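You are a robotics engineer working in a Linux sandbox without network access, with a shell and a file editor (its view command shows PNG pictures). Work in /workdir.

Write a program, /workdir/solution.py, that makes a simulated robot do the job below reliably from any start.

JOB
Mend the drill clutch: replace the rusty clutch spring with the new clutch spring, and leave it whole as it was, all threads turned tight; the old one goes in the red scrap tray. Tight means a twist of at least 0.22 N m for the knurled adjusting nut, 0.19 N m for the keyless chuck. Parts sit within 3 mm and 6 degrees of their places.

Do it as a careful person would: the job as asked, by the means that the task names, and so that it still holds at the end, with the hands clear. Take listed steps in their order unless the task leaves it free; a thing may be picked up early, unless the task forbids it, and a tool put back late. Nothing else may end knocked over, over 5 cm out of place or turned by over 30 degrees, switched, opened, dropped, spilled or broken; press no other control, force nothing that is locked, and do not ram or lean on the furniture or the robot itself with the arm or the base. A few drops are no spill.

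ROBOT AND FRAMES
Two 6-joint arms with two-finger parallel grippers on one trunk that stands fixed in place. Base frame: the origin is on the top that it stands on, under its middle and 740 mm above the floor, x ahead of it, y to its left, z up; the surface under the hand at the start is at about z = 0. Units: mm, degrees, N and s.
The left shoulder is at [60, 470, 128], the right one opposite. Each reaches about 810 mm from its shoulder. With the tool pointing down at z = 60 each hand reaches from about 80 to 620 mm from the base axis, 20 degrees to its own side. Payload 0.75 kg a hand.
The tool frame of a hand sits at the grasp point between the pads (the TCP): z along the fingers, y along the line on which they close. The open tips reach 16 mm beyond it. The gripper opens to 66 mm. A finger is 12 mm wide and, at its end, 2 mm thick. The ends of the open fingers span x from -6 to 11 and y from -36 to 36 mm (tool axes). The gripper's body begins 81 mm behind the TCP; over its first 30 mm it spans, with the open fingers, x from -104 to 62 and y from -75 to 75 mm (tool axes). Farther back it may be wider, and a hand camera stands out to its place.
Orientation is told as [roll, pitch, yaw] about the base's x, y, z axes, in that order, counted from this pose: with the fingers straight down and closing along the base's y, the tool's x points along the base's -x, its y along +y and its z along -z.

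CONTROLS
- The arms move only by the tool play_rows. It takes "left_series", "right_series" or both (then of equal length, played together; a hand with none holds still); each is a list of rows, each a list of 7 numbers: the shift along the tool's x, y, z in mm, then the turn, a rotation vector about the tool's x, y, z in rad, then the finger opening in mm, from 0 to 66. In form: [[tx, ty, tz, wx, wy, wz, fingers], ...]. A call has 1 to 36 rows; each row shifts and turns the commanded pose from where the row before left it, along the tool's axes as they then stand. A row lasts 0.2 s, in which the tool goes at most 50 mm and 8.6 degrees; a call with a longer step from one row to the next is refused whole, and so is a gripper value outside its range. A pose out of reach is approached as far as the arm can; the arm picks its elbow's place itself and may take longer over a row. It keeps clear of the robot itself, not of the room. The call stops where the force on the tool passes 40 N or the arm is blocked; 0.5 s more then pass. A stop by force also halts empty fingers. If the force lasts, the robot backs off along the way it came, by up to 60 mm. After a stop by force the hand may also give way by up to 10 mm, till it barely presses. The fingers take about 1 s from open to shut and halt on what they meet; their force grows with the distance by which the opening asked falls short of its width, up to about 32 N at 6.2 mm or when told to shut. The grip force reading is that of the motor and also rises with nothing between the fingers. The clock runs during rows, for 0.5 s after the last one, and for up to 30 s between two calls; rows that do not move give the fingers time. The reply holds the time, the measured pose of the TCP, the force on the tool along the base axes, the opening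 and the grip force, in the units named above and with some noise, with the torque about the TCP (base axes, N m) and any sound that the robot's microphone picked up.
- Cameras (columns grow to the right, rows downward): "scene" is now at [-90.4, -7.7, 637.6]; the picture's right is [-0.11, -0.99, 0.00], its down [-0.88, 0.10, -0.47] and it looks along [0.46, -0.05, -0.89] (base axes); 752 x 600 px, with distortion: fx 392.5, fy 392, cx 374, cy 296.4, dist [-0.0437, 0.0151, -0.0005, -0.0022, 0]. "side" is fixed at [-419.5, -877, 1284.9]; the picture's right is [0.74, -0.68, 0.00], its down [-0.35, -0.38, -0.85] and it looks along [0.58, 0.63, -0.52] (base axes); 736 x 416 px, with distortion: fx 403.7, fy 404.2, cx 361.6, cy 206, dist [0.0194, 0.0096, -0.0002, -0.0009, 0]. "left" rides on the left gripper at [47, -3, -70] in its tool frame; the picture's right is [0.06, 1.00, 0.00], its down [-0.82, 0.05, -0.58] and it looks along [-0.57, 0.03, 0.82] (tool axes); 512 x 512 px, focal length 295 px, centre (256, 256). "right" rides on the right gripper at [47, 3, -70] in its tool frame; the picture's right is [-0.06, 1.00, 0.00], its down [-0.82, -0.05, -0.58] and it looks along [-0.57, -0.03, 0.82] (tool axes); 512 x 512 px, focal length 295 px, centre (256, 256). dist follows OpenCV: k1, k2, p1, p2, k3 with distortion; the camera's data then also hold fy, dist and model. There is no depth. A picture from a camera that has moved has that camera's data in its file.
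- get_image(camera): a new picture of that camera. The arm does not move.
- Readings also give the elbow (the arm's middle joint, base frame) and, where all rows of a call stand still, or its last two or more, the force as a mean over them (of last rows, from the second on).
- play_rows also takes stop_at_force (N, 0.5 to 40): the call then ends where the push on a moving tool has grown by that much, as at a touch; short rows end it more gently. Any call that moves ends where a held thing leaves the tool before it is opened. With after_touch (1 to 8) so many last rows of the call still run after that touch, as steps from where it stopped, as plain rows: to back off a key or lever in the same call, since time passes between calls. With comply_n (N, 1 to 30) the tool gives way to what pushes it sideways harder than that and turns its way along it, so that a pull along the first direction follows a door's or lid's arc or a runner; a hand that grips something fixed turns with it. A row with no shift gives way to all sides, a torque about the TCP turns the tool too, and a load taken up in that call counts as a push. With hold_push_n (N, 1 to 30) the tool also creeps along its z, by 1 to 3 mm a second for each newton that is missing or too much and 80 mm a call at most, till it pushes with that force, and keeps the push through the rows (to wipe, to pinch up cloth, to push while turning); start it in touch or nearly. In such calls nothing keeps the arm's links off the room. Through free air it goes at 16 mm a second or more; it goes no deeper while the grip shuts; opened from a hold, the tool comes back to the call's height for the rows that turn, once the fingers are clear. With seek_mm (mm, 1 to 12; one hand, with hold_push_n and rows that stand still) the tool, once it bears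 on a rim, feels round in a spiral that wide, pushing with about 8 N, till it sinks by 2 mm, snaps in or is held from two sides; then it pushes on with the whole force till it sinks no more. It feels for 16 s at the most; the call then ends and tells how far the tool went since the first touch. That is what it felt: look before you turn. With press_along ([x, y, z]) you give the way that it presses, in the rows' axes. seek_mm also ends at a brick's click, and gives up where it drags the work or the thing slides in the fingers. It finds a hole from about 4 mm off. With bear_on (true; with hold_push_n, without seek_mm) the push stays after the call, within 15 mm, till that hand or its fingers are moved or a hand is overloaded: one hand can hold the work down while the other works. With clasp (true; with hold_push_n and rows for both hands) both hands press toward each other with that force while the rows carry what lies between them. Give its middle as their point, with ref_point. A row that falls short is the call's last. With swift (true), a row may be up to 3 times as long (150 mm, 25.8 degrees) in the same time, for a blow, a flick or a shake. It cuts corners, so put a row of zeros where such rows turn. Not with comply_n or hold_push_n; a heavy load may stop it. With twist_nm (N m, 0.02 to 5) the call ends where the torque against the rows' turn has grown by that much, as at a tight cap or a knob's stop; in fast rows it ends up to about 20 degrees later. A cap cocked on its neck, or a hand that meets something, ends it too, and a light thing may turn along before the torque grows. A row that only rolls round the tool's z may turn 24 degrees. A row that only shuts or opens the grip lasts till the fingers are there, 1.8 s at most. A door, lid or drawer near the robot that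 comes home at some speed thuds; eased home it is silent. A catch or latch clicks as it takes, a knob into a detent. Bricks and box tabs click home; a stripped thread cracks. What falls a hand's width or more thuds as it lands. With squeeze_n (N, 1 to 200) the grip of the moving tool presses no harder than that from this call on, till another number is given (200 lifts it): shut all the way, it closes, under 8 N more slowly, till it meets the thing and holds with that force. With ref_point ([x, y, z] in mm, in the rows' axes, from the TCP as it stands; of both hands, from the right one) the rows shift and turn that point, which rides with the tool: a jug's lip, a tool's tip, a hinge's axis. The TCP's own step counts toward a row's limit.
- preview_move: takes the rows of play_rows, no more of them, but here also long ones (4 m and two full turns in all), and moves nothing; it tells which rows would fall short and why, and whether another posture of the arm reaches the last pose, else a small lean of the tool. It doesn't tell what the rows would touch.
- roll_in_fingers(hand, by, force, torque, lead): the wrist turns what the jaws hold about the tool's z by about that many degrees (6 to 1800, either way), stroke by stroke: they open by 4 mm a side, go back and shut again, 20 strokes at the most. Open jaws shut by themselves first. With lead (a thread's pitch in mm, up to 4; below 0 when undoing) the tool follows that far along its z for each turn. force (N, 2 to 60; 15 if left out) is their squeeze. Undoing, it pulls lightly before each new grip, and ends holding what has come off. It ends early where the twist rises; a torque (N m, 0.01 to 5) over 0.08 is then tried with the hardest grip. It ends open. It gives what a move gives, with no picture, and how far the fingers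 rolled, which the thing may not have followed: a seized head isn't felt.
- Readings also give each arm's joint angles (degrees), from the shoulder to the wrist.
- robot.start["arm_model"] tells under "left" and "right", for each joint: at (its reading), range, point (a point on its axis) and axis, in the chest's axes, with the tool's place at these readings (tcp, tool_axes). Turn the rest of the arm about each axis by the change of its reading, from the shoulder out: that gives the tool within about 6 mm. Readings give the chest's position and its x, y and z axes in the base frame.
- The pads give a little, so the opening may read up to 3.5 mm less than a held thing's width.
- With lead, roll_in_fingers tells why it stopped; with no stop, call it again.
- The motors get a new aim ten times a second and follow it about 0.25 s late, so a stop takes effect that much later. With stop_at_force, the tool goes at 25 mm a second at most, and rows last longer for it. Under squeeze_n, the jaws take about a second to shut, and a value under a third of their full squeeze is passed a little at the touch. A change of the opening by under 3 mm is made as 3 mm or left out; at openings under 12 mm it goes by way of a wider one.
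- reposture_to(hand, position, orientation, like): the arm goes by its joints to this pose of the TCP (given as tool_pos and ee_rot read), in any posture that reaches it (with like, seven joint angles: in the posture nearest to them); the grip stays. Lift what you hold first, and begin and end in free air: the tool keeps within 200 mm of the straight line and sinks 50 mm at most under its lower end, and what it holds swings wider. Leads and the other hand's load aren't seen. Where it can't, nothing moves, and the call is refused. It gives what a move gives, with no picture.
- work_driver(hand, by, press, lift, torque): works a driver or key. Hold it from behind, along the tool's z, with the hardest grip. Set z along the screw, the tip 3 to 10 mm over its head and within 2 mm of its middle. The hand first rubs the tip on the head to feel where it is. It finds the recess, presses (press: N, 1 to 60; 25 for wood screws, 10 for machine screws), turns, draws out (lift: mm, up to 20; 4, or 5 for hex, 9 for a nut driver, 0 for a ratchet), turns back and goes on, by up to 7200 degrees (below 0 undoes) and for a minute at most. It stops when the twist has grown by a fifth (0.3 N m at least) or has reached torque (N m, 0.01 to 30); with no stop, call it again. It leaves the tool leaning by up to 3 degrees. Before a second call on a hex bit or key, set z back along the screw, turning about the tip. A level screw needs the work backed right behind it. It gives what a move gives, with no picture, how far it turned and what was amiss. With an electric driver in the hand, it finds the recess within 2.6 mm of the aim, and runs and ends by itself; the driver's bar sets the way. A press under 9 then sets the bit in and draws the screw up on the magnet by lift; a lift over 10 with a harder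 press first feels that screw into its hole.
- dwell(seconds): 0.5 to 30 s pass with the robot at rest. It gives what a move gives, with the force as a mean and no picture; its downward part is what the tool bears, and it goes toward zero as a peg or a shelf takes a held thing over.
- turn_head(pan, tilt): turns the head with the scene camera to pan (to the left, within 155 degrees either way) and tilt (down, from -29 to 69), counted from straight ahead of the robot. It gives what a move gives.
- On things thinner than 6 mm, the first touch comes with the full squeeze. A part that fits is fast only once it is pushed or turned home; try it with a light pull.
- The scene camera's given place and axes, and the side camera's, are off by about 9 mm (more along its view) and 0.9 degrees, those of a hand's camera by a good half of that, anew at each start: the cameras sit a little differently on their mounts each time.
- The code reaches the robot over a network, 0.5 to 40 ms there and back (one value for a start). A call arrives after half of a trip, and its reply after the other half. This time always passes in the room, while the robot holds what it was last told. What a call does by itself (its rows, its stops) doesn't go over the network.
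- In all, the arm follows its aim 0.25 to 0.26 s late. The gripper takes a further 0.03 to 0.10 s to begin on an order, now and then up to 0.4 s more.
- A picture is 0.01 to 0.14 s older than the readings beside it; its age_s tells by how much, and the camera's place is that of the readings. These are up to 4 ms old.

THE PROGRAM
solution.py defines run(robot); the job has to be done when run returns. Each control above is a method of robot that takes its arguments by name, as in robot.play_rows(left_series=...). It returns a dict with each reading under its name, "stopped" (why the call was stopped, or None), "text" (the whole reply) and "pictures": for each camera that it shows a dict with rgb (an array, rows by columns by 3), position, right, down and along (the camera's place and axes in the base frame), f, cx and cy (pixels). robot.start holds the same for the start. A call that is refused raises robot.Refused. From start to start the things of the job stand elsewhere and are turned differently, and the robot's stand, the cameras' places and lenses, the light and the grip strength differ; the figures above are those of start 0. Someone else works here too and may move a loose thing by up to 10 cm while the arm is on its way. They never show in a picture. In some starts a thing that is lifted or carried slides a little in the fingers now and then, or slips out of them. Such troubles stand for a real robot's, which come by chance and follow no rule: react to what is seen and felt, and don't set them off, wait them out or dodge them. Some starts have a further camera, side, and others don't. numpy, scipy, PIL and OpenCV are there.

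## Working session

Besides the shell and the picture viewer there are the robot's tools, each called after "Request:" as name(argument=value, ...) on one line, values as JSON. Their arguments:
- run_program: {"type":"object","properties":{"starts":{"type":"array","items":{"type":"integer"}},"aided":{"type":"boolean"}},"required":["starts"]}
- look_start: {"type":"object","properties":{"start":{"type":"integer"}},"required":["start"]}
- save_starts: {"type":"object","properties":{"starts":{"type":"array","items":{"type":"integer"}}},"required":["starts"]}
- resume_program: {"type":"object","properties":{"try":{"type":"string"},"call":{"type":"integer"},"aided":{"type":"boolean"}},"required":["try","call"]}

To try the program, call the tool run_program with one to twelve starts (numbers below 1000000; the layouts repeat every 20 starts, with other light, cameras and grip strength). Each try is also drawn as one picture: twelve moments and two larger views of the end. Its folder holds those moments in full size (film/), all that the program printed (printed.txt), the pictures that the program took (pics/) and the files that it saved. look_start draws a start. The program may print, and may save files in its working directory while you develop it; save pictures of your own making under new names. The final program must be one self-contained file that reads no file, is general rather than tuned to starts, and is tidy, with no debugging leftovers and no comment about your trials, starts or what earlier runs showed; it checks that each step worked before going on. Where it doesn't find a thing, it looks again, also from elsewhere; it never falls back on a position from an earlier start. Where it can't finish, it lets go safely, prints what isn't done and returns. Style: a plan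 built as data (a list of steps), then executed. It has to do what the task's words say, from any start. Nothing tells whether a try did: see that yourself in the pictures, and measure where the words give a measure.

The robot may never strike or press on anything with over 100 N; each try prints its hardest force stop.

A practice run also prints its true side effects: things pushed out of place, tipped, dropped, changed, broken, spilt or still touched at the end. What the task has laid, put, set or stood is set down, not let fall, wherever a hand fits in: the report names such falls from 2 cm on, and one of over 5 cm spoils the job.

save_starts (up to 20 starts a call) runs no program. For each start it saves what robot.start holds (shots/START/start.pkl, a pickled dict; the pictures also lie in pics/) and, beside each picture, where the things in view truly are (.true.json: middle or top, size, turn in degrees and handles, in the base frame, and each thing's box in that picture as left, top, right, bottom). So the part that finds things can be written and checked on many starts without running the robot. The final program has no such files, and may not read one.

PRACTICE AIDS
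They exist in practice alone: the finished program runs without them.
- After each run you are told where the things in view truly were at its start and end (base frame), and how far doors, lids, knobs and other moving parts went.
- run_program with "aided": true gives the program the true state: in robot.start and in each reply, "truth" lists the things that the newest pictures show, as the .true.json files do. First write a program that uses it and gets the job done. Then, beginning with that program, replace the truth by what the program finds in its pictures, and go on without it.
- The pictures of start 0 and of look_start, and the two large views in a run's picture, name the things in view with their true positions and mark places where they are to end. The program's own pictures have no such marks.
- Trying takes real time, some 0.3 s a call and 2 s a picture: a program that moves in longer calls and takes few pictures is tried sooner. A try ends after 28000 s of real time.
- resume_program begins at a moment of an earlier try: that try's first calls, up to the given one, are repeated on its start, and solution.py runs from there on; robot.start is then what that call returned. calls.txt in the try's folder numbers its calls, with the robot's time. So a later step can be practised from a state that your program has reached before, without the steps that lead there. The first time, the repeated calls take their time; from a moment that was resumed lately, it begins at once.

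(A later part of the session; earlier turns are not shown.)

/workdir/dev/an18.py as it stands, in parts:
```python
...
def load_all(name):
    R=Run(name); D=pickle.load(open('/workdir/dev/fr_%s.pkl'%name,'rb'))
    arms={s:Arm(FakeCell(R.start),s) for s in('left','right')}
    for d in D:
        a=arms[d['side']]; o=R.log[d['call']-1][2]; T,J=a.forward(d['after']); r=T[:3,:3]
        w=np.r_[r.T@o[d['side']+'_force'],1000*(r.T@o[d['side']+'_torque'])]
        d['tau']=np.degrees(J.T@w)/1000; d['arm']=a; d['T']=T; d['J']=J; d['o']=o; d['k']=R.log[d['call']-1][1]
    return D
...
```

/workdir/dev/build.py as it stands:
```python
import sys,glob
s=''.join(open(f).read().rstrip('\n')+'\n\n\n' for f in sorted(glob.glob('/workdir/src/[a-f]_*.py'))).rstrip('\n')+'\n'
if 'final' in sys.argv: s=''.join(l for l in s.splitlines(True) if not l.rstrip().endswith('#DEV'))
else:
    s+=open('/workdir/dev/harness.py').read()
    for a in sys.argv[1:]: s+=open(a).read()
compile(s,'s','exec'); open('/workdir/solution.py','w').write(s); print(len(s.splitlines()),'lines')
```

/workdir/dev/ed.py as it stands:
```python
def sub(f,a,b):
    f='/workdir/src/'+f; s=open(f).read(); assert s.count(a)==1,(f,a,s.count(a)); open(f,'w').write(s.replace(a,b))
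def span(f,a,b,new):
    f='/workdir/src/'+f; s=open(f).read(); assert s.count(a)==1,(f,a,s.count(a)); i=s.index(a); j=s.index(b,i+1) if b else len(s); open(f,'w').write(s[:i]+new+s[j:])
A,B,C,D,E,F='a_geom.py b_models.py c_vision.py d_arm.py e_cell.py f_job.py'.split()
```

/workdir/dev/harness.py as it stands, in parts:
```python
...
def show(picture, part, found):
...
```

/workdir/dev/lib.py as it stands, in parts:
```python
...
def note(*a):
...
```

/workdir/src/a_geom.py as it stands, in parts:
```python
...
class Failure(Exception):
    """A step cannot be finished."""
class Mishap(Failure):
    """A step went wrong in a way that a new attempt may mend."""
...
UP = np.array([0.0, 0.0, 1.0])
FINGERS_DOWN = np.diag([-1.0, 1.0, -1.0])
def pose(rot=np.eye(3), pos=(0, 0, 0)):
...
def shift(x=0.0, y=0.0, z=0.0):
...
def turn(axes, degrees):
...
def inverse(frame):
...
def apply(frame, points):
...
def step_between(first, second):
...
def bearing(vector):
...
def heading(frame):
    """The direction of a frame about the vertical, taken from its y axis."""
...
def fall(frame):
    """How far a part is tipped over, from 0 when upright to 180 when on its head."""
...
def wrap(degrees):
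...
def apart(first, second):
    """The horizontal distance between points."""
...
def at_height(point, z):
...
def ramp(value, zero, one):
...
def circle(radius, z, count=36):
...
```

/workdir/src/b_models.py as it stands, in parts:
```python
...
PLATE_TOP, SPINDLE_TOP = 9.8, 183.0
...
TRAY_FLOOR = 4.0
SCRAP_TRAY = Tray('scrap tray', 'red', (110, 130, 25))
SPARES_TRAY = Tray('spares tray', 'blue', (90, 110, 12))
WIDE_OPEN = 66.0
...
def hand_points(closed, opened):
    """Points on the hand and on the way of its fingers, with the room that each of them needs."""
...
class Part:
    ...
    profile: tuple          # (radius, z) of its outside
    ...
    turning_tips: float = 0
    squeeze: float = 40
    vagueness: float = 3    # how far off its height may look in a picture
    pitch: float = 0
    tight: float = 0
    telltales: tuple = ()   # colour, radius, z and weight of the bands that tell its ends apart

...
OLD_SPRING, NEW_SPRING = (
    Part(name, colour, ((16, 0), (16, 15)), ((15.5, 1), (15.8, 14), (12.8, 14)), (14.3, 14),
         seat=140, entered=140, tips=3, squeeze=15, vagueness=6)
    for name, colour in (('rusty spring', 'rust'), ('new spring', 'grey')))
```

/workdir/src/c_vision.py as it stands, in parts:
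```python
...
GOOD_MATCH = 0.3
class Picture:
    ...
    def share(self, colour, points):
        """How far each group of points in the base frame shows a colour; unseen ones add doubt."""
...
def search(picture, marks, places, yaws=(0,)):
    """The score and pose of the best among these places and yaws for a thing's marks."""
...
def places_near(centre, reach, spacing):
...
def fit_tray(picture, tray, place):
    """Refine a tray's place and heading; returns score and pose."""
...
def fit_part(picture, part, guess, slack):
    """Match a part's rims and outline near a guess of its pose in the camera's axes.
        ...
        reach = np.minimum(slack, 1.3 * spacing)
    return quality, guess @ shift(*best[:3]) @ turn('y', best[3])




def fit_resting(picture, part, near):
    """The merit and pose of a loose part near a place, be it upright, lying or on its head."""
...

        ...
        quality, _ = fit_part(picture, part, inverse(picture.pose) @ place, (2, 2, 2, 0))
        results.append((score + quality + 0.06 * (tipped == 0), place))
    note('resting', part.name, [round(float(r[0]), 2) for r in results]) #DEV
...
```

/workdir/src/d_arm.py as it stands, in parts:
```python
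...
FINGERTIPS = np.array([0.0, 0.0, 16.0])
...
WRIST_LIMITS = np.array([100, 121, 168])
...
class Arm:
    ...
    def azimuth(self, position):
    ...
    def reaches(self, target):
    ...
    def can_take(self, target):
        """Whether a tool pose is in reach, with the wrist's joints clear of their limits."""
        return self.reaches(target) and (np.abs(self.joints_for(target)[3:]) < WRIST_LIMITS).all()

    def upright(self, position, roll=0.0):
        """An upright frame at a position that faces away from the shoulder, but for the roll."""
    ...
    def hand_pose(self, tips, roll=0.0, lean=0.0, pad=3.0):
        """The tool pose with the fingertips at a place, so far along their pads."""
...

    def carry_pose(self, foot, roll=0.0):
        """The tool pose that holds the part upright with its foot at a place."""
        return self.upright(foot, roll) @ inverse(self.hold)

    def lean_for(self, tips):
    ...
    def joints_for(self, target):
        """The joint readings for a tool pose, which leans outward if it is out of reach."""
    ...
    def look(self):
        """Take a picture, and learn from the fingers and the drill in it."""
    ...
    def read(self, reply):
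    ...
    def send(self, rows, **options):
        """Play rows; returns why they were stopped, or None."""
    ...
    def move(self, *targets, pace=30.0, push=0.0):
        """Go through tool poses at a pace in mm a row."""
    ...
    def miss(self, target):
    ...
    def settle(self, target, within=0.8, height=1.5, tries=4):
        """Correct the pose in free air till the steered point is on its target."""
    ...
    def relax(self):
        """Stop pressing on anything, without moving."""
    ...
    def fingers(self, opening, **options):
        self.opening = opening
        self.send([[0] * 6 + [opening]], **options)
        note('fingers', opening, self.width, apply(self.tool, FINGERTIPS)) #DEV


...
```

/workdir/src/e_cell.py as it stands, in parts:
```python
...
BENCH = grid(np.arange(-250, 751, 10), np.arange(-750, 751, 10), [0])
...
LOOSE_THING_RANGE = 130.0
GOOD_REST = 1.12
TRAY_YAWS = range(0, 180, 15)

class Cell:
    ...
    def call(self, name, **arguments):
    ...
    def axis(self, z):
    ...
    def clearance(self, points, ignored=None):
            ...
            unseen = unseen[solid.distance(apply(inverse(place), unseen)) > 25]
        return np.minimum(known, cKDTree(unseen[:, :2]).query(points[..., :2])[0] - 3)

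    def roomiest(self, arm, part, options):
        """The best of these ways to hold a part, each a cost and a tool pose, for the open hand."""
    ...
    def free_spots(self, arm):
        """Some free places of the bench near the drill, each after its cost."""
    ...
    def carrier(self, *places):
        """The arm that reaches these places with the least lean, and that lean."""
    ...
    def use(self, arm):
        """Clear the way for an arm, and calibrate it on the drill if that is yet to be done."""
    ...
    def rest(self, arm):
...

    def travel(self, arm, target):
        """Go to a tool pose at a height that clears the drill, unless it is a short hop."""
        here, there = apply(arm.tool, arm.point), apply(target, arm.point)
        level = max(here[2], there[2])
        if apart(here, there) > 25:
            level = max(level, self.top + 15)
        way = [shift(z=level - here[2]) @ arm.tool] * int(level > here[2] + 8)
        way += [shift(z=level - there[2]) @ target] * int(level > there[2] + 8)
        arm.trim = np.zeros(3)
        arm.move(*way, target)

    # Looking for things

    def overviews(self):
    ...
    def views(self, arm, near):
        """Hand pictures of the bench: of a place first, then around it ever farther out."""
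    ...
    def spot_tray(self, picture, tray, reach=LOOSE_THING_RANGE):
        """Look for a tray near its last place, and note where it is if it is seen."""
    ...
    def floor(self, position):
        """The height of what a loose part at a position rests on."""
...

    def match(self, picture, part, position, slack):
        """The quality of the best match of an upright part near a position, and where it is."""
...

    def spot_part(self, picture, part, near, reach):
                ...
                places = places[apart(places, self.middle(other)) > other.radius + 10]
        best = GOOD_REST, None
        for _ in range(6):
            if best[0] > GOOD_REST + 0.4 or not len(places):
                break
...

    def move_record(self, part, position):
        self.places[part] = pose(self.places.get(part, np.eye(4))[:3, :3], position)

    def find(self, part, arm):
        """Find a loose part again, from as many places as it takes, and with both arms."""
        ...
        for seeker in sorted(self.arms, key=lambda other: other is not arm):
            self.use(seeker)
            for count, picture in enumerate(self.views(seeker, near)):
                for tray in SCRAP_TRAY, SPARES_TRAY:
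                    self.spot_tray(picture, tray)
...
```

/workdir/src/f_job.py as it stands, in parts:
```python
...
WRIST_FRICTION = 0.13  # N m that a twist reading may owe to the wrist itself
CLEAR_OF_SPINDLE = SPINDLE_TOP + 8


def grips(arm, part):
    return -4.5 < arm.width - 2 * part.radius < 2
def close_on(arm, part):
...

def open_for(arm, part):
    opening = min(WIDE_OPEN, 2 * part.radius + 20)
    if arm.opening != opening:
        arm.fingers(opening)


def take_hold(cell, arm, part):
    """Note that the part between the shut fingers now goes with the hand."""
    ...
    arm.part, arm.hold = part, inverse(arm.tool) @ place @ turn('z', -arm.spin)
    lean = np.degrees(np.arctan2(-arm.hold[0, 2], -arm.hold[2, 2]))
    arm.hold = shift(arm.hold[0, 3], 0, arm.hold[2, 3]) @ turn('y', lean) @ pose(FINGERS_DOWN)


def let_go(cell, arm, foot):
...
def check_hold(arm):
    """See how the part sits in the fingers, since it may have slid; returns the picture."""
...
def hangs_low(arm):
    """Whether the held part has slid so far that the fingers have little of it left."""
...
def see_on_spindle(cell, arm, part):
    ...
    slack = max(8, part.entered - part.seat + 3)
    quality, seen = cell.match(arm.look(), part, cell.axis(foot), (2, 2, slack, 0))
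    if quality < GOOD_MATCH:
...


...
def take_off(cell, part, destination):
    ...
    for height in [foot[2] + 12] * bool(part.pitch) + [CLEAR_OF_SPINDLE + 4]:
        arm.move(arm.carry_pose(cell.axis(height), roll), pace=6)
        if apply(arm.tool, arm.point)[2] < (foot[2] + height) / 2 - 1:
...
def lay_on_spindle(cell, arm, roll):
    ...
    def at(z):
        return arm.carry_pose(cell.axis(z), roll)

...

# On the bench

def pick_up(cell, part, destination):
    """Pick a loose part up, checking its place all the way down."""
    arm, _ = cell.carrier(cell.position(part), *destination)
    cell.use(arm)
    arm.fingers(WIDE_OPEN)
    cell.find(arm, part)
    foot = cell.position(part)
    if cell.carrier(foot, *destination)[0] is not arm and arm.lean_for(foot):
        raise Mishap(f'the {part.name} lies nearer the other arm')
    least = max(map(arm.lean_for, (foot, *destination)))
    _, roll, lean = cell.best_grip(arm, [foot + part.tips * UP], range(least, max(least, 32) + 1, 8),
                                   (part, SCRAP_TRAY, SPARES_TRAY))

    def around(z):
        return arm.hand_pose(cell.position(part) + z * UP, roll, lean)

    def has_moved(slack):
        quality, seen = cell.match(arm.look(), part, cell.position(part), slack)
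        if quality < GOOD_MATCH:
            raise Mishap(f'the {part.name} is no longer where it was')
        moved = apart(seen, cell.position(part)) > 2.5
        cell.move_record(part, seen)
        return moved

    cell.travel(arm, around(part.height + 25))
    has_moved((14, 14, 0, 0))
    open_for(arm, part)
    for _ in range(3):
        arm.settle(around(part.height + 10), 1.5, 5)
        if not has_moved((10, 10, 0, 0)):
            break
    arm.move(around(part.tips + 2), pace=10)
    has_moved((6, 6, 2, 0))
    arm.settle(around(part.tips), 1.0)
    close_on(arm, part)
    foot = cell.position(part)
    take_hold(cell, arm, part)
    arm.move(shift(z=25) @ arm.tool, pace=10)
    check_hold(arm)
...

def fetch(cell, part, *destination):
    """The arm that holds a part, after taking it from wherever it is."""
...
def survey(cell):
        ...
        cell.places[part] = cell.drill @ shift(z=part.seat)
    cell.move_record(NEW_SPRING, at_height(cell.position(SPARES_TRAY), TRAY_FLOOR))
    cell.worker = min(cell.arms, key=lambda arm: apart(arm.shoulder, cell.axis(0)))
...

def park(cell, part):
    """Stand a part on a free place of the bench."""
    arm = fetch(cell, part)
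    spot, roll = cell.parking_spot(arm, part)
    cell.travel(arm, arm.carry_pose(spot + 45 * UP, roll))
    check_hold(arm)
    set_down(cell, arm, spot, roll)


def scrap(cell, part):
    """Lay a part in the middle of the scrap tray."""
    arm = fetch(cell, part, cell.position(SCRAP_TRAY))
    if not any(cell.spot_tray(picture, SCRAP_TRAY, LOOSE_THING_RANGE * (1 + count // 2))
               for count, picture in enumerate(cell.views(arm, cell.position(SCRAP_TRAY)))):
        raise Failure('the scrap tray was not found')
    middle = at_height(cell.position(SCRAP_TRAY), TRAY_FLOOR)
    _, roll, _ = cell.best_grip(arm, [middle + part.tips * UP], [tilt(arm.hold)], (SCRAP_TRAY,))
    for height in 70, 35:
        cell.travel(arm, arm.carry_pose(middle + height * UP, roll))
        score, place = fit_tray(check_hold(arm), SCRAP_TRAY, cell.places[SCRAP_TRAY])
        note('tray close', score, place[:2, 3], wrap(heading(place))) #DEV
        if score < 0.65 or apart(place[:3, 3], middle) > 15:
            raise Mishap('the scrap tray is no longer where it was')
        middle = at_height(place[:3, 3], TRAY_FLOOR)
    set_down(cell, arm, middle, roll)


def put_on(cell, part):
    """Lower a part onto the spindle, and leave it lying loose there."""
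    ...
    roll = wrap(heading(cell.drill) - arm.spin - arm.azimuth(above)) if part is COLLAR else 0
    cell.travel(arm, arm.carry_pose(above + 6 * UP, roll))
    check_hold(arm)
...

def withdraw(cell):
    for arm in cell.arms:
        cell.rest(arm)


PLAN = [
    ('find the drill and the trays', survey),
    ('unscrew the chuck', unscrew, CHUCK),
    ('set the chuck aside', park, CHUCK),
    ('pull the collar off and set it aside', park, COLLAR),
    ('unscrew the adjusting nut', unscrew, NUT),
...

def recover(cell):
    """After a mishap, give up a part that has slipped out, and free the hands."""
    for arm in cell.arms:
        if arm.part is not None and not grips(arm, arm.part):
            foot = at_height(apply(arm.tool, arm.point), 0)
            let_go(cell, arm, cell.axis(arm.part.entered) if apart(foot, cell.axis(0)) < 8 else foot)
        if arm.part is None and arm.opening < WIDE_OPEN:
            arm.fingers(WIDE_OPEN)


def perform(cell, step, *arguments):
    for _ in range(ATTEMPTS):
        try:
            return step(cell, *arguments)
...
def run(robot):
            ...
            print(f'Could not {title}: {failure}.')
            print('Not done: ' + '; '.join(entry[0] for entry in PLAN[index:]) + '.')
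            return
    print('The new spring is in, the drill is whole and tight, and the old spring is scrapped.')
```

View /workdir/pics/a.png

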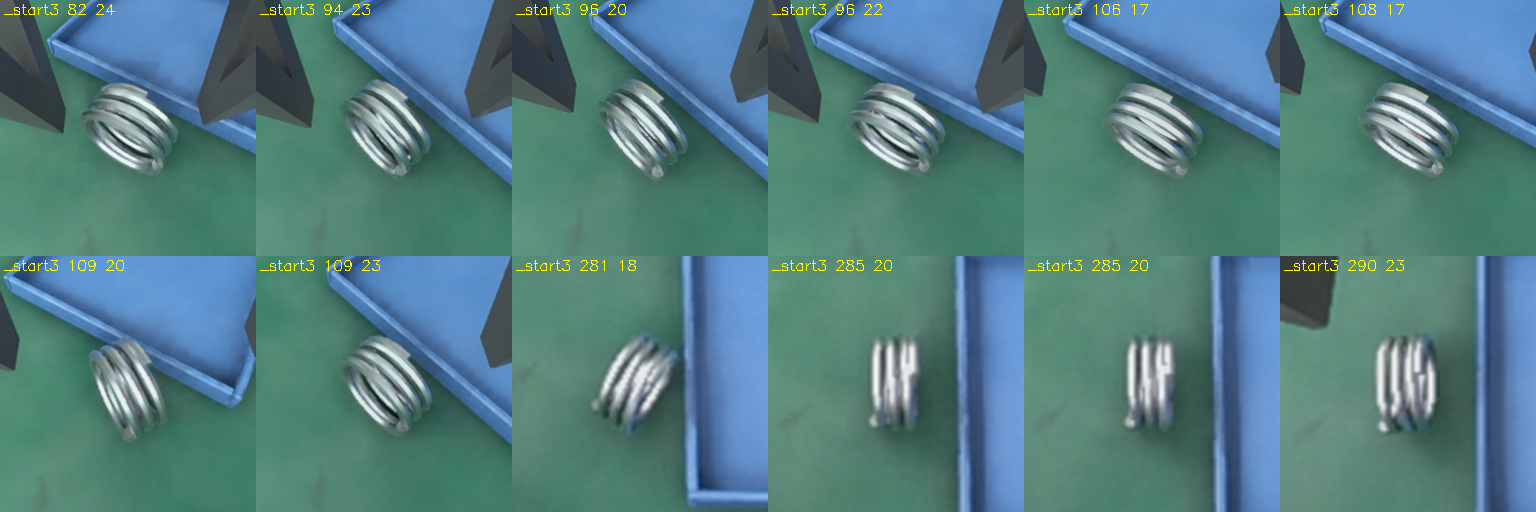

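```bash
cd /workdir/dev; cat > /tmp/e1.py <<'EOF'
import sys; sys.path.insert(0,'/workdir/dev')
from ed import *
sub(B,"""    vagueness: float = 3    # how far off its height may look in a picture
""","""    vagueness: float = 3    # how far off its height may look in a picture
    likeness: float = 1.3   # the merit from which a thing on the bench is taken for it
""")
sub(B,"seat=140, entered=140, tips=3, squeeze=15, vagueness=6)","seat=140, entered=140, tips=3, squeeze=15, vagueness=6, likeness=1.1)")
sub(B,"('new spring', 'grey')","('new spring', 'plain')")
sub(C,"results.append((score + quality + 0.06 * (tipped == 0), place))","results.append((score + quality, place))")
sub(C,"""    return quality, guess @ shift(*best[:3]) @ turn('y', best[3])




""","""    return quality, guess @ shift(*best[:3]) @ turn('y', best[3])


""")
sub(E,"GOOD_REST = 1.12\n","")
sub(E,"best = GOOD_REST, None","best = part.likeness, None")
sub(E,"if best[0] > GOOD_REST + 0.4 or not len(places):","if best[0] > 1.5 or not len(places):")
EOF
python3 /tmp/e1.py; python3 an32.py 0 & python3 an32.py 1; wait; python3 an33.py
```

```text
time 0.8092068745274724 182
BAD 300 025_start3 40 new sp 90 d96 a20 False e133 0.0 [(0.81, 6), [0.97, 1.09], (0.77, 281), [0.88, 0.65], (0.77, 299), [0.84, 0.53]]
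('adjusting nut', 0) 32 merit 1.66 1.7 margin 0.25 others 0.0 err 5.0
('chuck', 0) 26 merit 1.37 1.46 margin 0.15 others 1.32 err 4.0
('chuck', 90) 7 merit 1.36 1.44 margin 0.36 others 1.09 err 2.0
('collar', 0) 18 merit 1.43 1.54 margin 0.11 others 1.26 err 5.0
('collar', 90) 10 merit 1.5 1.58 margin 0.49 others 0.0 err 2.0
('collar', 180) 16 merit 1.56 1.64 margin 0.37 others 0.0 err 3.0
('new spring', 0) 37 merit 1.41 1.59 margin 0.21 others 0.97 err 8.0
('new spring', 90) 12 merit 1.14 1.21 margin 0.08 others 0.93 err 3.0
('rusty spring', 0) 23 merit 1.32 1.51 margin 0.1 others 1.23 err 6.0
```

```bash
cd /workdir/dev; cat > /tmp/e2.py <<'EOF'
import sys; sys.path.insert(0,'/workdir/dev')
from ed import *
# arm
sub(D,'''        """Whether a tool pose is in reach, with the wrist's joints clear of their limits."""
        return self.reaches(target) and (np.abs(self.joints_for(target)[3:]) < WRIST_LIMITS).all()
''','''        """Whether a tool pose is in reach, with the wrist clear of its limits and the shoulder."""
        wrist = apply(inverse(self.stand) @ target, [0, 0, -self.hand_length])
        return (self.reaches(target) and apart(wrist, self.shoulder) > 140
                and (np.abs(self.joints_for(target)[3:]) < WRIST_LIMITS).all())

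    def underside(self, tool):
        """The height of the lowest point of the hand and its load at a tool pose."""
        points = hand_points(0, WIDE_OPEN)[:, :3]
        if self.part is not None:
            points = np.r_[points, apply(self.hold, self.part.body.vertices)]
        return apply(tool, points)[:, 2].min()
''')
sub(D,'''    def carry_pose(self, foot, roll=0.0):
        """The tool pose that holds the part upright with its foot at a place."""
        return self.upright(foot, roll) @ inverse(self.hold)
''','''    def carry_pose(self, place):
        """The tool pose that holds the part at a pose."""
        return place @ inverse(self.hold)

    @property
    def slant(self):
        """The lean of the hand at which the held part is upright."""
        return np.degrees(np.arctan2(-self.hold[0, 2], -self.hold[2, 2]))
''')
# cell
sub(E,'''        return np.minimum(known, cKDTree(unseen[:, :2]).query(points[..., :2])[0] - 3)
''','''        return np.minimum(known, cKDTree(unseen).query(points * [1, 1, 0.25])[0] + 4)
''')
span(E,'    def travel(self, arm, target):','    # Looking for things','''    def travel(self, arm, target):
        """Go to a tool pose at a height that clears the drill, unless it is a short hop."""
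        here, there = arm.underside(arm.tool), arm.underside(target)
        level = max(here, there)
        swing = np.degrees(np.linalg.norm(step_between(arm.tool, target)[3:]))
        if np.hypot(*arm.miss(target)[:2]) > 25 or swing > 20:
            level = max(level, self.top + 15)
        way = [shift(z=level - here) @ arm.tool] * int(level > here + 8)
        way += [shift(z=level - there) @ target] * int(level > there + 8)
        arm.trim = np.zeros(3)
        arm.move(*way, target)

''')
span(E,'    def match(self, picture, part, position, slack):','    def move_record','''    def match(self, picture, part, level, vertical):
        """The quality of the best match of a part so near to its noted place, and where it is."""
        place = self.places[part]
        slack = np.r_[np.where(np.abs(place[2, :3]) > 0.7, vertical, level), 0]
        quality, found = fit_part(picture, part, inverse(picture.pose) @ place, slack)
        note('match', part.name, round(quality, 2), place[:3, 3], apply(picture.pose, found[:3, 3]), lambda: show(picture, part, found)) #DEV
        return quality, apply(picture.pose, found[:3, 3])

    def spot_part(self, picture, part, near, reach):
        """Look for a loose part, and note how it rests if it is seen."""
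        places = places_near(at_height(near, 2), reach, 4)
        for other in self.places:
            if isinstance(other, Part) and other is not part:
                places = places[apart(places, self.middle(other)) > other.radius + 10]
        best = part.likeness, None
        for _ in range(6):
            if best[0] > 1.5 or not len(places):
                break
            score, place = search(picture, part.marks, places)
            note('spot', part.name, round(score, 2), place[:3, 3]) #DEV
            if score < 0.72:
                break
            position = at_height(place[:3, 3], self.floor(place[:3, 3]))
            score, place = fit_resting(picture, part, position)
            expected = ramp(apart(apply(place, part.middle), near), 60, 20)
            best = max(best, (score + 0.2 * expected, place), key=merit)
            places = places[apart(places, position) > 40]
        if best[1] is not None:
            kept = turn('z', heading(self.places[part]) * (fall(best[1]) < 1))
            self.places[part] = best[1] @ kept
            note('found', part.name, best[0], self.middle(part), fall(best[1]), bearing(best[1][:3, 2])) #DEV
        return best[1] is not None

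''')
sub(E,'''        self.places[part] = pose(self.places.get(part, np.eye(4))[:3, :3], position)''','''        self.places[part] = pose(self.places[part][:3, :3], position)''')
# job
sub(F,'''CLEAR_OF_SPINDLE = SPINDLE_TOP + 8
''','''CLEAR_OF_SPINDLE = SPINDLE_TOP + 8
ROLLS = range(-165, 166, 15)
LEANS = range(-35, 46, 10)  # as far as the hand can lean next to the bench
''')
sub(F,'''    opening = min(WIDE_OPEN, 2 * part.radius + 20)
    if arm.opening != opening:
        arm.fingers(opening)
''','''    if arm.opening != part.opening:
        arm.fingers(part.opening)
''')
sub(F,'''    lean = np.degrees(np.arctan2(-arm.hold[0, 2], -arm.hold[2, 2]))
    arm.hold = shift(arm.hold[0, 3], 0, arm.hold[2, 3]) @ turn('y', lean) @ pose(FINGERS_DOWN)
''','''    arm.hold = shift(arm.hold[0, 3], 0, arm.hold[2, 3]) @ turn('y', arm.slant) @ pose(FINGERS_DOWN)
''')
sub(F,"quality, seen = cell.match(arm.look(), part, cell.axis(foot), (2, 2, slack, 0))","quality, seen = cell.match(arm.look(), part, 2, slack)")
sub(F,"arm.move(arm.carry_pose(cell.axis(height), roll), pace=6)","arm.move(arm.carry_pose(arm.upright(cell.axis(height), roll)), pace=6)")
sub(F,"        return arm.carry_pose(cell.axis(z), roll)","        return arm.carry_pose(arm.upright(cell.axis(z), roll))")
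span(F,'# On the bench','def fetch(','''# On the bench

def beyond_leans(slant):
    """How far a part stays tipped over, if it would take this lean to stand it up."""
    return wrap(slant) - np.clip(wrap(slant), LEANS[0], LEANS[-1])


def ways_to_carry(arm, part, place, destination):
    """Grips on a part that stands: each a cost, the tool's pose and the part's."""
    tips = apply(place, part.tips * UP)
    least = max(map(arm.lean_for, (tips, *destination)))
    return [(0.05 * abs(roll) + 0.4 * lean, arm.hand_pose(tips, roll, lean), place)
            for roll, lean in product(ROLLS, range(least, max(least, 32) + 1, 8))]


def ways_to_right(arm, part, place):
    """Grips across a part that has fallen over, the cheaper the more upright they can get it."""
    middle = apply(place, part.middle)
    ground = at_height(middle, apply(place, part.body.vertices)[:, 2].min())
    toward = bearing(place[:3, 2]) - arm.azimuth(middle)
    stances = [(wrap(toward), 90), (wrap(toward + 180), -90)]
    if not part.telltales:
        stances += [(roll, -tipped) for roll, tipped in stances]
    if fall(place) > 135:
        stances = product(ROLLS, [180])
    return [(0.05 * abs(roll) + abs(beyond_leans(lean + tipped)),
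             arm.hand_pose(middle, roll, lean) @ shift(z=5),
             arm.upright(ground, roll) @ part.resting(tipped))
            for (roll, tipped), lean in product(stances, LEANS)]


def hover(cell, arm, part, destination):
    """Bring the open hand over a loose part; returns the pose of the grip, as seen from the part."""
    for _ in range(4):
        place = cell.places[part]
        ways = (ways_to_carry(arm, part, place, destination) if fall(place) < 45
                else ways_to_right(arm, part, place))
        tool, place = cell.roomiest(arm, part, ways)
        top = apply(place, part.body.vertices)[:, 2].max()
        cell.travel(arm, shift(z=top + 25 - apply(tool, FINGERTIPS)[2]) @ tool)
        if not cell.spot_part(arm.look(), part, cell.middle(part), 24):
            raise Mishap(f'the {part.name} is no longer where it was')
        agreement = place[:3, 2] @ cell.places[part][:3, 2]
        moved = cell.middle(part) - apply(place, part.middle)
        if (agreement if part.telltales else abs(agreement)) > 0.985 and np.hypot(*moved[:2]) < 15:
            cell.places[part] = shift(*moved) @ place
            return inverse(place) @ tool
    raise Mishap(f'it is not clear how the {part.name} lies')


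def close_in(cell, arm, part, grip):
    """Come down around a loose part, checking its place all the way, and lift it a little."""
    def around(z):
        return shift(z=z) @ cell.places[part] @ grip

    def has_moved(level, vertical):
        quality, seen = cell.match(arm.look(), part, level, vertical)
        if quality < GOOD_MATCH:
            raise Mishap(f'the {part.name} is no longer where it was')
        moved = apart(seen, cell.position(part)) > 2.5
        cell.move_record(part, seen)
        return moved

    top = apply(cell.places[part], part.body.vertices)[:, 2].max()
    depth = top - apply(around(0), FINGERTIPS)[2]
    open_for(arm, part)
    for _ in range(3):
        arm.settle(around(depth + 10), 1.5, 5)
        if not has_moved(10, 0):
            break
    arm.move(around(2), pace=10)
    has_moved(6, 2)
    arm.settle(around(0), 1.0)
    close_on(arm, part)
    take_hold(cell, arm, part)
    arm.move(shift(z=25) @ arm.tool, pace=10)
    check_hold(arm)


def pick_up(cell, part, destination):
    """Pick a loose part up; one that has fallen over or lies far off is first stood near by."""
    for _ in range(4):
        arm, _ = cell.carrier(cell.middle(part), *destination)
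        cell.find(part, arm)
        arm, lean = cell.carrier(cell.middle(part), *destination)
        direct = lean < LEANS[-1] and fall(cell.places[part]) < 45
        if not direct:
            arm, _ = cell.carrier(cell.middle(part))
        cell.use(arm)
        grip = hover(cell, arm, part, destination * direct)
        place = cell.places[part]
        close_in(cell, arm, part, grip)
        if fall(place) < 45 and hangs_low(arm):
            set_down(cell, arm, shift(*place[:3, 3]) @ turn('z', heading(arm.tool)))
        elif fall(place) < 45 and direct:
            return arm
        else:
            put_aside(cell, arm)
    raise Mishap(f'the {part.name} was not got into a good grip')


def set_down(cell, arm, place):
    """Lower the held part till it rests at a pose, let go and come up."""
    part, target = arm.part, arm.carry_pose(place)
    arm.move(shift(z=8) @ target, pace=12)
    for push in 2, 5:
        arm.move(shift(z=-1) @ target, pace=4, push=push)
        if arm.miss(target)[2] < 2:
            break
    if not grips(arm, part) or arm.miss(target)[2] > 8:
        raise Mishap(f'the {part.name} did not come down to its place')
    arm.relax()
    middle = apply(arm.tool @ arm.hold, part.middle)
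    let_go(cell, arm, at_height(middle, cell.floor(middle)))
    arm.move(shift(z=part.height + 20) @ arm.tool, pace=15)
    if fall(place) < 1:
        quality, seen = cell.match(arm.look(), part, 8, 0)
        if quality < GOOD_MATCH:
            raise Mishap(f'the {part.name} does not stand where it was put')
        cell.move_record(part, seen)


def put_aside(cell, arm):
    """Set the held part down on a free place of the bench, as upright as the hand can get it."""
    def resting():
        return part.resting(beyond_leans(arm.slant))

    part = arm.part
    stances = [(cost + 0.05 * abs(roll), arm.upright(spot, roll))
               for (cost, spot), roll in product(cell.free_spots(arm), range(-90, 91, 15))]
    load = arm.carry_pose(resting())
    tool, stance = cell.roomiest(arm, part, [(cost, at @ load, at) for cost, at in stances])
    cell.travel(arm, shift(z=45) @ tool)
    picture = check_hold(arm)
    if picture.share('not green', apply(stance, circle(part.radius + 12, 0))) > 0.45:
        cell.bare[apart(BENCH, stance[:3, 3]) < 50] = False
        raise Mishap(f'the place for the {part.name} is no longer free')
    set_down(cell, arm, stance @ resting())


''')
span(F,'def park(cell, part):','def put_on(','''def park(cell, part):
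    """Stand a part on a free place of the bench."""
    put_aside(cell, fetch(cell, part))


def scrap(cell, part):
    """Lay a part in the middle of the scrap tray."""
    def middle(roll):
        return arm.upright(at_height(cell.position(SCRAP_TRAY), TRAY_FLOOR), roll)

    arm = fetch(cell, part, cell.position(SCRAP_TRAY))
    if not any(cell.spot_tray(picture, SCRAP_TRAY, LOOSE_THING_RANGE * (1 + count // 2))
               for count, picture in enumerate(cell.views(arm, cell.position(SCRAP_TRAY)))):
        raise Failure('the scrap tray was not found')
    _, roll = cell.roomiest(arm, part, [(0.05 * abs(roll), arm.carry_pose(middle(roll)), roll)
                                        for roll in ROLLS])
    for height in 70, 35:
        cell.travel(arm, shift(z=height) @ arm.carry_pose(middle(roll)))
        score, place = fit_tray(check_hold(arm), SCRAP_TRAY, cell.places[SCRAP_TRAY])
        note('tray close', score, place[:2, 3], wrap(heading(place))) #DEV
        if score < 0.65 or apart(place[:3, 3], cell.position(SCRAP_TRAY)) > 15:
            raise Mishap('the scrap tray is no longer where it was')
        cell.places[SCRAP_TRAY] = place
    set_down(cell, arm, middle(roll))


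''')
sub(F,"cell.travel(arm, arm.carry_pose(above + 6 * UP, roll))","cell.travel(arm, arm.carry_pose(arm.upright(above + 6 * UP, roll)))")
sub(F,"    cell.move_record(NEW_SPRING, at_height(cell.position(SPARES_TRAY), TRAY_FLOOR))","    cell.places[NEW_SPRING] = shift(*at_height(cell.position(SPARES_TRAY), TRAY_FLOOR))")
sub(F,'''def withdraw(cell):
    for arm in cell.arms:
        cell.rest(arm)
''','''def withdraw(cell):
    """Put down whatever is still held, and take both hands away."""
    for arm in cell.arms:
        if arm.part is not None:
            put_aside(cell, arm)
    for arm in cell.arms:
        cell.rest(arm)
''')
span(F,'def recover(cell):','def perform(','''def recover(cell):
    """After a mishap, free the hands, and see whether a part that slipped out is on the spindle."""
    for arm in cell.arms:
        part, foot = arm.part, apply(arm.tool, arm.point)
        if part is not None and not grips(arm, part):
            let_go(cell, arm, cell.axis(part.entered))
            if apart(foot, cell.axis(0)) > 15 or cell.match(arm.look(), part, 3, 8)[0] < GOOD_MATCH:
                cell.move_record(part, at_height(foot, 0))
        if arm.part is None and arm.opening < WIDE_OPEN:
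            arm.fingers(WIDE_OPEN)


''')
sub(F,'''            print('Not done: ' + '; '.join(entry[0] for entry in PLAN[index:]) + '.')
            return
''','''            print('Not done: ' + '; '.join(entry[0] for entry in PLAN[index:-1]) + '.')
            try:
                recover(cell)
                perform(cell, withdraw)
            except Failure as second:
                print(f'Could not clear the hands: {second}.')
            return
''')
sub(E,'''            self.use(seeker)
            for count''','''            self.use(seeker)
            seeker.fingers(WIDE_OPEN)
            for count''')
sub(D,'''        self.opening = opening
        self.send([[0] * 6 + [opening]], **options)
        note('fingers', opening, self.width, apply(self.tool, FINGERTIPS)) #DEV
''','''        if opening != self.opening:
            self.opening = opening
            self.send([[0] * 6 + [opening]], **options)
            note('fingers', opening, self.width, apply(self.tool, FINGERTIPS)) #DEV
''')
sub(F,'''def open_for(arm, part):
    if arm.opening != part.opening:
        arm.fingers(part.opening)


''','')
s=open('/workdir/src/'+F).read().replace('open_for(arm, part)','arm.fingers(part.opening)').replace('if arm.part is None and arm.opening < WIDE_OPEN:','if arm.part is None:')
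open('/workdir/src/'+F,'w').write(s)
EOF
python3 /tmp/e2.py && cd /workdir && python3 dev/build.py && grep -n "carry_pose\|best_grip\|parking_spot\|cell.match" src/*.py | cut -c1-150
```

```text
1747 lines
src/d_arm.py:116:    def carry_pose(self, place):
src/f_job.py:66:    quality, seen = cell.match(arm.look(), part, 2, slack)
src/f_job.py:101:        arm.move(arm.carry_pose(arm.upright(cell.axis(height), roll)), pace=6)
src/f_job.py:116:        return arm.carry_pose(arm.upright(cell.axis(z), roll))
src/f_job.py:249:        quality, seen = cell.match(arm.look(), part, level, vertical)
src/f_job.py:296:    part, target = arm.part, arm.carry_pose(place)
src/f_job.py:309:        quality, seen = cell.match(arm.look(), part, 8, 0)
src/f_job.py:323:    load = arm.carry_pose(resting())
src/f_job.py:396:    _, roll = cell.roomiest(arm, part, [(0.05 * abs(roll), arm.carry_pose(middle(roll)), roll)
src/f_job.py:399:        cell.travel(arm, shift(z=height) @ arm.carry_pose(middle(roll)))
src/f_job.py:413:    cell.travel(arm, arm.carry_pose(arm.upright(above + 6 * UP, roll)))
src/f_job.py:488:            if apart(foot, cell.axis(0)) > 15 or cell.match(arm.look(), part, 3, 8)[0] < GOOD_MATCH:
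```

```bash
cd /workdir; cat > dev/x3.py <<'EOF'

_fetch = fetch; _dropped = set()
def fetch(cell, part, *destination):
    arm = _fetch(cell, part, *destination)
    if part not in _dropped:
        _dropped.add(part)
        rng = np.random.default_rng(int(abs(cell.axis(0)[0] * 1000)) + len(_dropped))
        spot = cell.free_spots(arm)[0][1]
        T = arm.carry_pose(arm.upright(spot + rng.uniform(70, 170) * UP, rng.uniform(-90, 90)))
        cell.travel(arm, T); arm.move(T @ turn('y', rng.choice([-1, 1]) * rng.uniform(25, 45)))
        arm.fingers(WIDE_OPEN); cell.call('dwell', seconds=2); note('DROP', part.name, spot)
        raise Mishap('test drop')
    return arm
EOF
python3 dev/build.py dev/x3.py
```

```text
1760 lines
```

Request:
run_program(starts=[1,2,4,7], aided=true)

```text
start 1: the program ran to its end; ended at 109 s after 61 calls; force stops 0; side effects: none; picture: runs/027_start1/film.png
truly, at the start (base frame, mm): clutch spring middle [220.0, 87.0, 12.0], turned -72.0 degrees; clutch collar middle [280.0, -100.0, 154.0], turned -90.0 degrees; keyless chuck middle [280.0, -100.0, 206.0], turned -90.0 degrees; red scrap tray top [290.0, -300.0, 4.0], turned -90.0 degrees; scrap tray middle [290.0, -300.0, 13.0], turned -90.0 degrees
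truly, at the end (base frame, mm): clutch spring middle [220.0, 87.0, 12.0], turned -72.0 degrees; clutch collar middle [280.0, -100.0, 154.0], turned -90.0 degrees; keyless chuck middle [75.0, -156.0, 21.0], turned 115.0 degrees; red scrap tray top [290.0, -300.0, 4.0], turned -90.0 degrees; scrap tray middle [290.0, -300.0, 13.0], turned -90.0 degrees; spares tray middle [220.0, 87.0, 6.0], turned -72.0 degrees
Setback: test drop.
Traceback (most recent call last):
  File "solution.py", line 1740, in run
    try: _run(_Proxy(robot))
         ~~~~^^^^^^^^^^^^^^^
  File "solution.py", line 1687, in run
    perform(cell, *step)
    ~~~~~~~^^^^^^^^^^^^^
  File "solution.py", line 1674, in perform
    return step(cell, *arguments)
  File "solution.py", line 1561, in park
    put_aside(cell, fetch(cell, part))
                    ~~~~~^^^^^^^^^^^^
  File "solution.py", line 1751, in fetch
    arm = _fetch(cell, part, *destination)
  File "solution.py", line 1513, in fetch
    return cell.holder(part) or take(cell, part, destination)
                                ~~~~^^^^^^^^^^^^^^^^^^^^^^^^^
  File "solution.py", line 1459, in pick_up
    grip = hover(cell, arm, part, destination * direct)
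                                  ~~~~~~~~~~~~^~~~~~~~
TypeError: can't multiply sequence by non-int of type 'numpy.bool'

clock 108.6 calls 61 pics 10 cpu 6

start 2: the program ran to its end; ended at 102 s after 60 calls; force stops 0; side effects: none; picture: runs/027_start2/film.png
truly, at the start (base frame, mm): clutch spring middle [220.0, 258.0, 12.0], turned -108.0 degrees; clutch collar middle [180.0, 100.0, 154.0], turned -90.0 degrees; keyless chuck middle [180.0, 100.0, 206.0], turned -90.0 degrees; red scrap tray top [190.0, -100.0, 4.0], turned -90.0 degrees; leaflet middle [454.0, 416.0, 133.0], turned -91.0 degrees; spares tray middle [220.0, 258.0, 6.0], turned -108.0 degrees
truly, at the end (base frame, mm): clutch spring middle [220.0, 258.0, 12.0], turned -108.0 degrees; clutch collar middle [180.0, 100.0, 154.0], turned -90.0 degrees; keyless chuck middle [-6.0, 179.0, 32.0], turned 84.0 degrees; red scrap tray top [190.0, -100.0, 4.0], turned -90.0 degrees; spares tray middle [220.0, 258.0, 6.0], turned -108.0 degrees; scrap tray middle [190.0, -100.0, 13.0], turned -90.0 degrees
Setback: test drop.
Traceback (most recent call last):
  File "solution.py", line 1740, in run
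    try: _run(_Proxy(robot))
         ~~~~^^^^^^^^^^^^^^^
  File "solution.py", line 1687, in run
    perform(cell, *step)
    ~~~~~~~^^^^^^^^^^^^^
  File "solution.py", line 1674, in perform
    return step(cell, *arguments)
  File "solution.py", line 1561, in park
    put_aside(cell, fetch(cell, part))
                    ~~~~~^^^^^^^^^^^^
  File "solution.py", line 1751, in fetch
    arm = _fetch(cell, part, *destination)
  File "solution.py", line 1513, in fetch
    return cell.holder(part) or take(cell, part, destination)
                                ~~~~^^^^^^^^^^^^^^^^^^^^^^^^^
  File "solution.py", line 1459, in pick_up
    grip = hover(cell, arm, part, destination * direct)
                                  ~~~~~~~~~~~~^~~~~~~~
TypeError: can't multiply sequence by non-int of type 'numpy.bool'

clock 101.6 calls 60 pics 10 cpu 6

start 4: the program ran to its end; ended at 109 s after 61 calls; force stops 0; side effects: none; picture: runs/027_start4/film.png
truly, at the start (base frame, mm): clutch spring middle [240.0, 191.0, 12.0], turned -65.0 degrees; clutch collar middle [280.0, 0.0, 154.0], turned -90.0 degrees; keyless chuck middle [280.0, 0.0, 206.0], turned -90.0 degrees; red scrap tray top [290.0, -200.0, 4.0], turned -90.0 degrees; leaflet middle [482.0, 367.0, 133.0], turned -91.0 degrees; scrap tray middle [290.0, -200.0, 13.0], turned -90.0 degrees; spares tray middle [240.0, 191.0, 6.0], turned -65.0 degrees
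truly, at the end (base frame, mm): clutch spring middle [240.0, 191.0, 12.0], turned -65.0 degrees; clutch collar middle [280.0, 0.0, 154.0], turned -90.0 degrees; keyless chuck middle [61.0, 143.0, 32.0], turned 117.0 degrees; red scrap tray top [290.0, -200.0, 4.0], turned -90.0 degrees; spares tray middle [240.0, 191.0, 6.0], turned -65.0 degrees; scrap tray middle [290.0, -200.0, 13.0], turned -90.0 degrees
Setback: test drop.
Traceback (most recent call last):
  File "solution.py", line 1740, in run
    try: _run(_Proxy(robot))
         ~~~~^^^^^^^^^^^^^^^
  File "solution.py", line 1687, in run
    perform(cell, *step)
    ~~~~~~~^^^^^^^^^^^^^
  File "solution.py", line 1674, in perform
    return step(cell, *arguments)
  File "solution.py", line 1561, in park
    put_aside(cell, fetch(cell, part))
                    ~~~~~^^^^^^^^^^^^
  File "solution.py", line 1751, in fetch
    arm = _fetch(cell, part, *destination)
  File "solution.py", line 1513, in fetch
    return cell.holder(part) or take(cell, part, destination)
                                ~~~~^^^^^^^^^^^^^^^^^^^^^^^^^
  File "solution.py", line 1459, in pick_up
    grip = hover(cell, arm, part, destination * direct)
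                                  ~~~~~~~~~~~~^~~~~~~~
TypeError: can't multiply sequence by non-int of type 'numpy.bool'

clock 108.9 calls 61 pics 10 cpu 6

start 7: the program ran to its end; ended at 104 s after 60 calls; force stops 0; side effects: none; picture: runs/027_start7/film.png
truly, at the start (base frame, mm): clutch spring middle [275.0, 213.0, 12.0], turned -60.0 degrees; clutch collar middle [180.0, 50.0, 154.0], turned -90.0 degrees; keyless chuck middle [180.0, 50.0, 206.0], turned -90.0 degrees; red scrap tray top [190.0, -150.0, 4.0], turned -90.0 degrees; spares tray middle [275.0, 213.0, 6.0], turned -60.0 degrees; leaflet middle [511.0, 344.0, 133.0], turned -101.0 degrees
truly, at the end (base frame, mm): clutch spring middle [275.0, 213.0, 12.0], turned -60.0 degrees; clutch collar middle [180.0, 50.0, 154.0], turned -90.0 degrees; keyless chuck middle [0.0, 196.0, 21.0], turned 34.0 degrees; red scrap tray top [190.0, -150.0, 4.0], turned -90.0 degrees; spares tray middle [275.0, 213.0, 6.0], turned -60.0 degrees
Setback: test drop.
Traceback (most recent call last):
  File "solution.py", line 1740, in run
    try: _run(_Proxy(robot))
         ~~~~^^^^^^^^^^^^^^^
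  File "solution.py", line 1687, in run
    perform(cell, *step)
    ~~~~~~~^^^^^^^^^^^^^
  File "solution.py", line 1674, in perform
    return step(cell, *arguments)
  File "solution.py", line 1561, in park
    put_aside(cell, fetch(cell, part))
                    ~~~~~^^^^^^^^^^^^
  File "solution.py", line 1751, in fetch
    arm = _fetch(cell, part, *destination)
  File "solution.py", line 1513, in fetch
    return cell.holder(part) or take(cell, part, destination)
                                ~~~~^^^^^^^^^^^^^^^^^^^^^^^^^
  File "solution.py", line 1459, in pick_up
    grip = hover(cell, arm, part, destination * direct)
                                  ~~~~~~~~~~~~^~~~~~~~
TypeError: can't multiply sequence by non-int of type 'numpy.bool'

clock 103.7 calls 60 pics 10 cpu 6
```

```bash
cd /workdir; python3 - <<'EOF'
import sys; sys.path.insert(0,'/workdir/dev')
from ed import *
sub(F,"destination * direct)","destination if direct else ())")
sub(E,"points * [1, 1, 0.25]","points * [1, 1, 0.1]")
import json,glob
for s in 2,4,7:
    for f in glob.glob('/workdir/shots/%d/pics/*scene.true.json'%s):
        print([t for t in json.load(open(f))['things'] if 'leaf' in t['name']] if isinstance(json.load(open(f)),dict) else [t for t in json.load(open(f)) if 'leaf' in t['name']])
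EOF
python3 dev/build.py dev/x3.py
```

```text
[{'name': 'leaflet', 'centre': [454.0, 416.0, 133.0], 'size': [420.0, 193.0, 265.0], 'yaw': -91.0, 'tilt': 0, 'foot_top_z': [0.0, 265.0], 'box': [-17, 79, 260, 255]}]
[{'name': 'leaflet', 'centre': [482.0, 367.0, 133.0], 'size': [420.0, 193.0, 265.0], 'yaw': -91.0, 'tilt': 0, 'foot_top_z': [0.0, 265.0], 'box': [96, 73, 334, 242]}]
[{'name': 'leaflet', 'centre': [511.0, 344.0, 133.0], 'size': [420.0, 193.0, 265.0], 'yaw': -101.0, 'tilt': 0, 'foot_top_z': [0.0, 265.0], 'box': [330, 312, 437, 417]}]
1760 lines
```

Request:
run_program(starts=[1,2,4,7], aided=true)

```text
start 1: the program ran to its end; ended at 516 s after 338 calls; force stops 0; side effects: none; picture: runs/028_start1/film.png
truly, at the start (base frame, mm): clutch spring middle [220.0, 87.0, 12.0], turned -72.0 degrees; clutch collar middle [280.0, -100.0, 154.0], turned -90.0 degrees; keyless chuck middle [280.0, -100.0, 206.0], turned -90.0 degrees; red scrap tray top [290.0, -300.0, 4.0], turned -90.0 degrees; scrap tray middle [290.0, -300.0, 13.0], turned -90.0 degrees
truly, at the end (base frame, mm): clutch spring middle [280.0, -101.0, 148.0], turned -68.0 degrees; knurled adjusting nut middle [380.0, 167.0, 6.0], turned 40.0 degrees; clutch collar middle [465.0, -303.0, 20.0], turned -63.0 degrees; keyless chuck middle [103.0, -185.0, 32.0], turned 93.0 degrees; rusty clutch spring middle [290.0, -301.0, 12.0], turned -12.0 degrees; red scrap tray top [290.0, -300.0, 4.0], turned -90.0 degrees; scrap tray middle [290.0, -300.0, 13.0], turned -90.0 degrees
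Setback: test drop.
Setback: test drop.
Setback: test drop.
Setback: test drop.
Setback: test drop.
Setback: the new spring does not lie in its place on the spindle.
Setback: the fingers missed the new spring.
Setback: the fingers missed the new spring.
Setback: the fingers missed the new spring.
Could not put the new spring on: it went wrong again and again.
Not done: put the new spring on; put the nut on; screw the nut tight; put the collar on; press the collar home; put the chuck on; screw the chuck tight.
clock 516.3 calls 338 pics 76 cpu 35

start 2: the program ran to its end; ended at 312 s after 195 calls; force stops 0; side effects: none; picture: runs/028_start2/film.png
truly, at the start (base frame, mm): clutch spring middle [220.0, 258.0, 12.0], turned -108.0 degrees; clutch collar middle [180.0, 100.0, 154.0], turned -90.0 degrees; keyless chuck middle [180.0, 100.0, 206.0], turned -90.0 degrees; red scrap tray top [190.0, -100.0, 4.0], turned -90.0 degrees; leaflet middle [454.0, 416.0, 133.0], turned -91.0 degrees; spares tray middle [220.0, 258.0, 6.0], turned -108.0 degrees
truly, at the end (base frame, mm): clutch spring middle [220.0, 258.0, 12.0], turned -108.0 degrees; knurled adjusting nut middle [6.0, 84.0, 6.0], turned -93.0 degrees; clutch collar middle [87.0, 246.0, 20.0], turned -92.0 degrees; keyless chuck middle [7.0, 188.0, 32.0], turned 74.0 degrees; rusty clutch spring middle [180.0, 100.0, 148.0], turned -90.0 degrees; red scrap tray top [190.0, -100.0, 4.0], turned -90.0 degrees; leaflet middle [454.0, 416.0, 133.0], turned -91.0 degrees; spares tray middle [220.0, 258.0, 6.0], turned -108.0 degrees
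Setback: test drop.
Setback: test drop.
Setback: test drop.
Setback: the left arm was stopped: out of reach.
Setback: the left arm was stopped: out of reach.
Setback: the left arm was stopped: out of reach.
Setback: the left arm was stopped: out of reach.
Setback: the left arm was stopped: out of reach.
Could not set the nut aside: it went wrong again and again.
Not done: set the nut aside; put the rusty spring in the scrap tray; put the new spring on; put the nut on; screw the nut tight; put the collar on; press the collar home; put the chuck on; screw the chuck tight.
clock 311.6 calls 195 pics 35 cpu 19

start 4: the program ran to its end; ended at 191 s after 124 calls; force stops 0; side effects: none; picture: runs/028_start4/film.png
truly, at the start (base frame, mm): clutch spring middle [240.0, 191.0, 12.0], turned -65.0 degrees; clutch collar middle [280.0, 0.0, 154.0], turned -90.0 degrees; keyless chuck middle [280.0, 0.0, 206.0], turned -90.0 degrees; red scrap tray top [290.0, -200.0, 4.0], turned -90.0 degrees; leaflet middle [482.0, 367.0, 133.0], turned -91.0 degrees; scrap tray middle [290.0, -200.0, 13.0], turned -90.0 degrees; spares tray middle [240.0, 191.0, 6.0], turned -65.0 degrees
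truly, at the end (base frame, mm): clutch spring middle [240.0, 191.0, 12.0], turned -65.0 degrees; knurled adjusting nut middle [280.0, 0.0, 162.0], turned -90.0 degrees; clutch collar middle [4.0, 88.0, 27.0], turned 170.0 degrees; keyless chuck middle [59.0, 163.0, 32.0], turned 117.0 degrees; rusty clutch spring middle [280.0, 0.0, 148.0], turned -90.0 degrees; red scrap tray top [290.0, -200.0, 4.0], turned -90.0 degrees; spares tray middle [240.0, 191.0, 6.0], turned -65.0 degrees; scrap tray middle [290.0, -200.0, 13.0], turned -90.0 degrees
Setback: test drop.
Setback: test drop.
Setback: the left arm was stopped: out of reach.
Setback: the left arm was stopped: out of reach.
Setback: the left arm was stopped: out of reach.
Setback: the left arm was stopped: out of reach.
Could not pull the collar off and set it aside: it went wrong again and again.
Not done: pull the collar off and set it aside; unscrew the adjusting nut; set the nut aside; put the rusty spring in the scrap tray; put the new spring on; put the nut on; screw the nut tight; put the collar on; press the collar home; put the chuck on; screw the chuck tight.
Setback: the left arm was stopped: out of reach.
Setback: the left arm was stopped: out of reach.
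Setback: the left arm was stopped: out of reach.
Setback: the left arm was stopped: out of reach.
Setback: the left arm was stopped: out of reach.
Could not clear the hands: it went wrong again and again.
clock 191.2 calls 124 pics 23 cpu 13

start 7: the program ran to its end; ended at 216 s after 134 calls; force stops 0; side effects: none; picture: runs/028_start7/film.png
truly, at the start (base frame, mm): clutch spring middle [275.0, 213.0, 12.0], turned -60.0 degrees; clutch collar middle [180.0, 50.0, 154.0], turned -90.0 degrees; keyless chuck middle [180.0, 50.0, 206.0], turned -90.0 degrees; red scrap tray top [190.0, -150.0, 4.0], turned -90.0 degrees; spares tray middle [275.0, 213.0, 6.0], turned -60.0 degrees; leaflet middle [511.0, 344.0, 133.0], turned -101.0 degrees
truly, at the end (base frame, mm): clutch spring middle [275.0, 213.0, 12.0], turned -60.0 degrees; knurled adjusting nut middle [180.0, 50.0, 162.0], turned -90.0 degrees; clutch collar middle [-29.0, 90.0, 20.0], turned -54.0 degrees; keyless chuck middle [73.0, 234.0, 32.0], turned 47.0 degrees; red scrap tray top [190.0, -150.0, 4.0], turned -90.0 degrees; leaflet middle [511.0, 344.0, 133.0], turned -101.0 degrees; spares tray middle [275.0, 213.0, 6.0], turned -60.0 degrees
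Setback: test drop.
Setback: test drop.
Setback: the collar is no longer where it was.
Setback: the left arm was stopped: out of reach.
Setback: the left arm was stopped: out of reach.
Setback: the left arm was stopped: out of reach.
Could not pull the collar off and set it aside: it went wrong again and again.
Not done: pull the collar off and set it aside; unscrew the adjusting nut; set the nut aside; put the rusty spring in the scrap tray; put the new spring on; put the nut on; screw the nut tight; put the collar on; press the collar home; put the chuck on; screw the chuck tight.
clock 216.0 calls 134 pics 30 cpu 17
```

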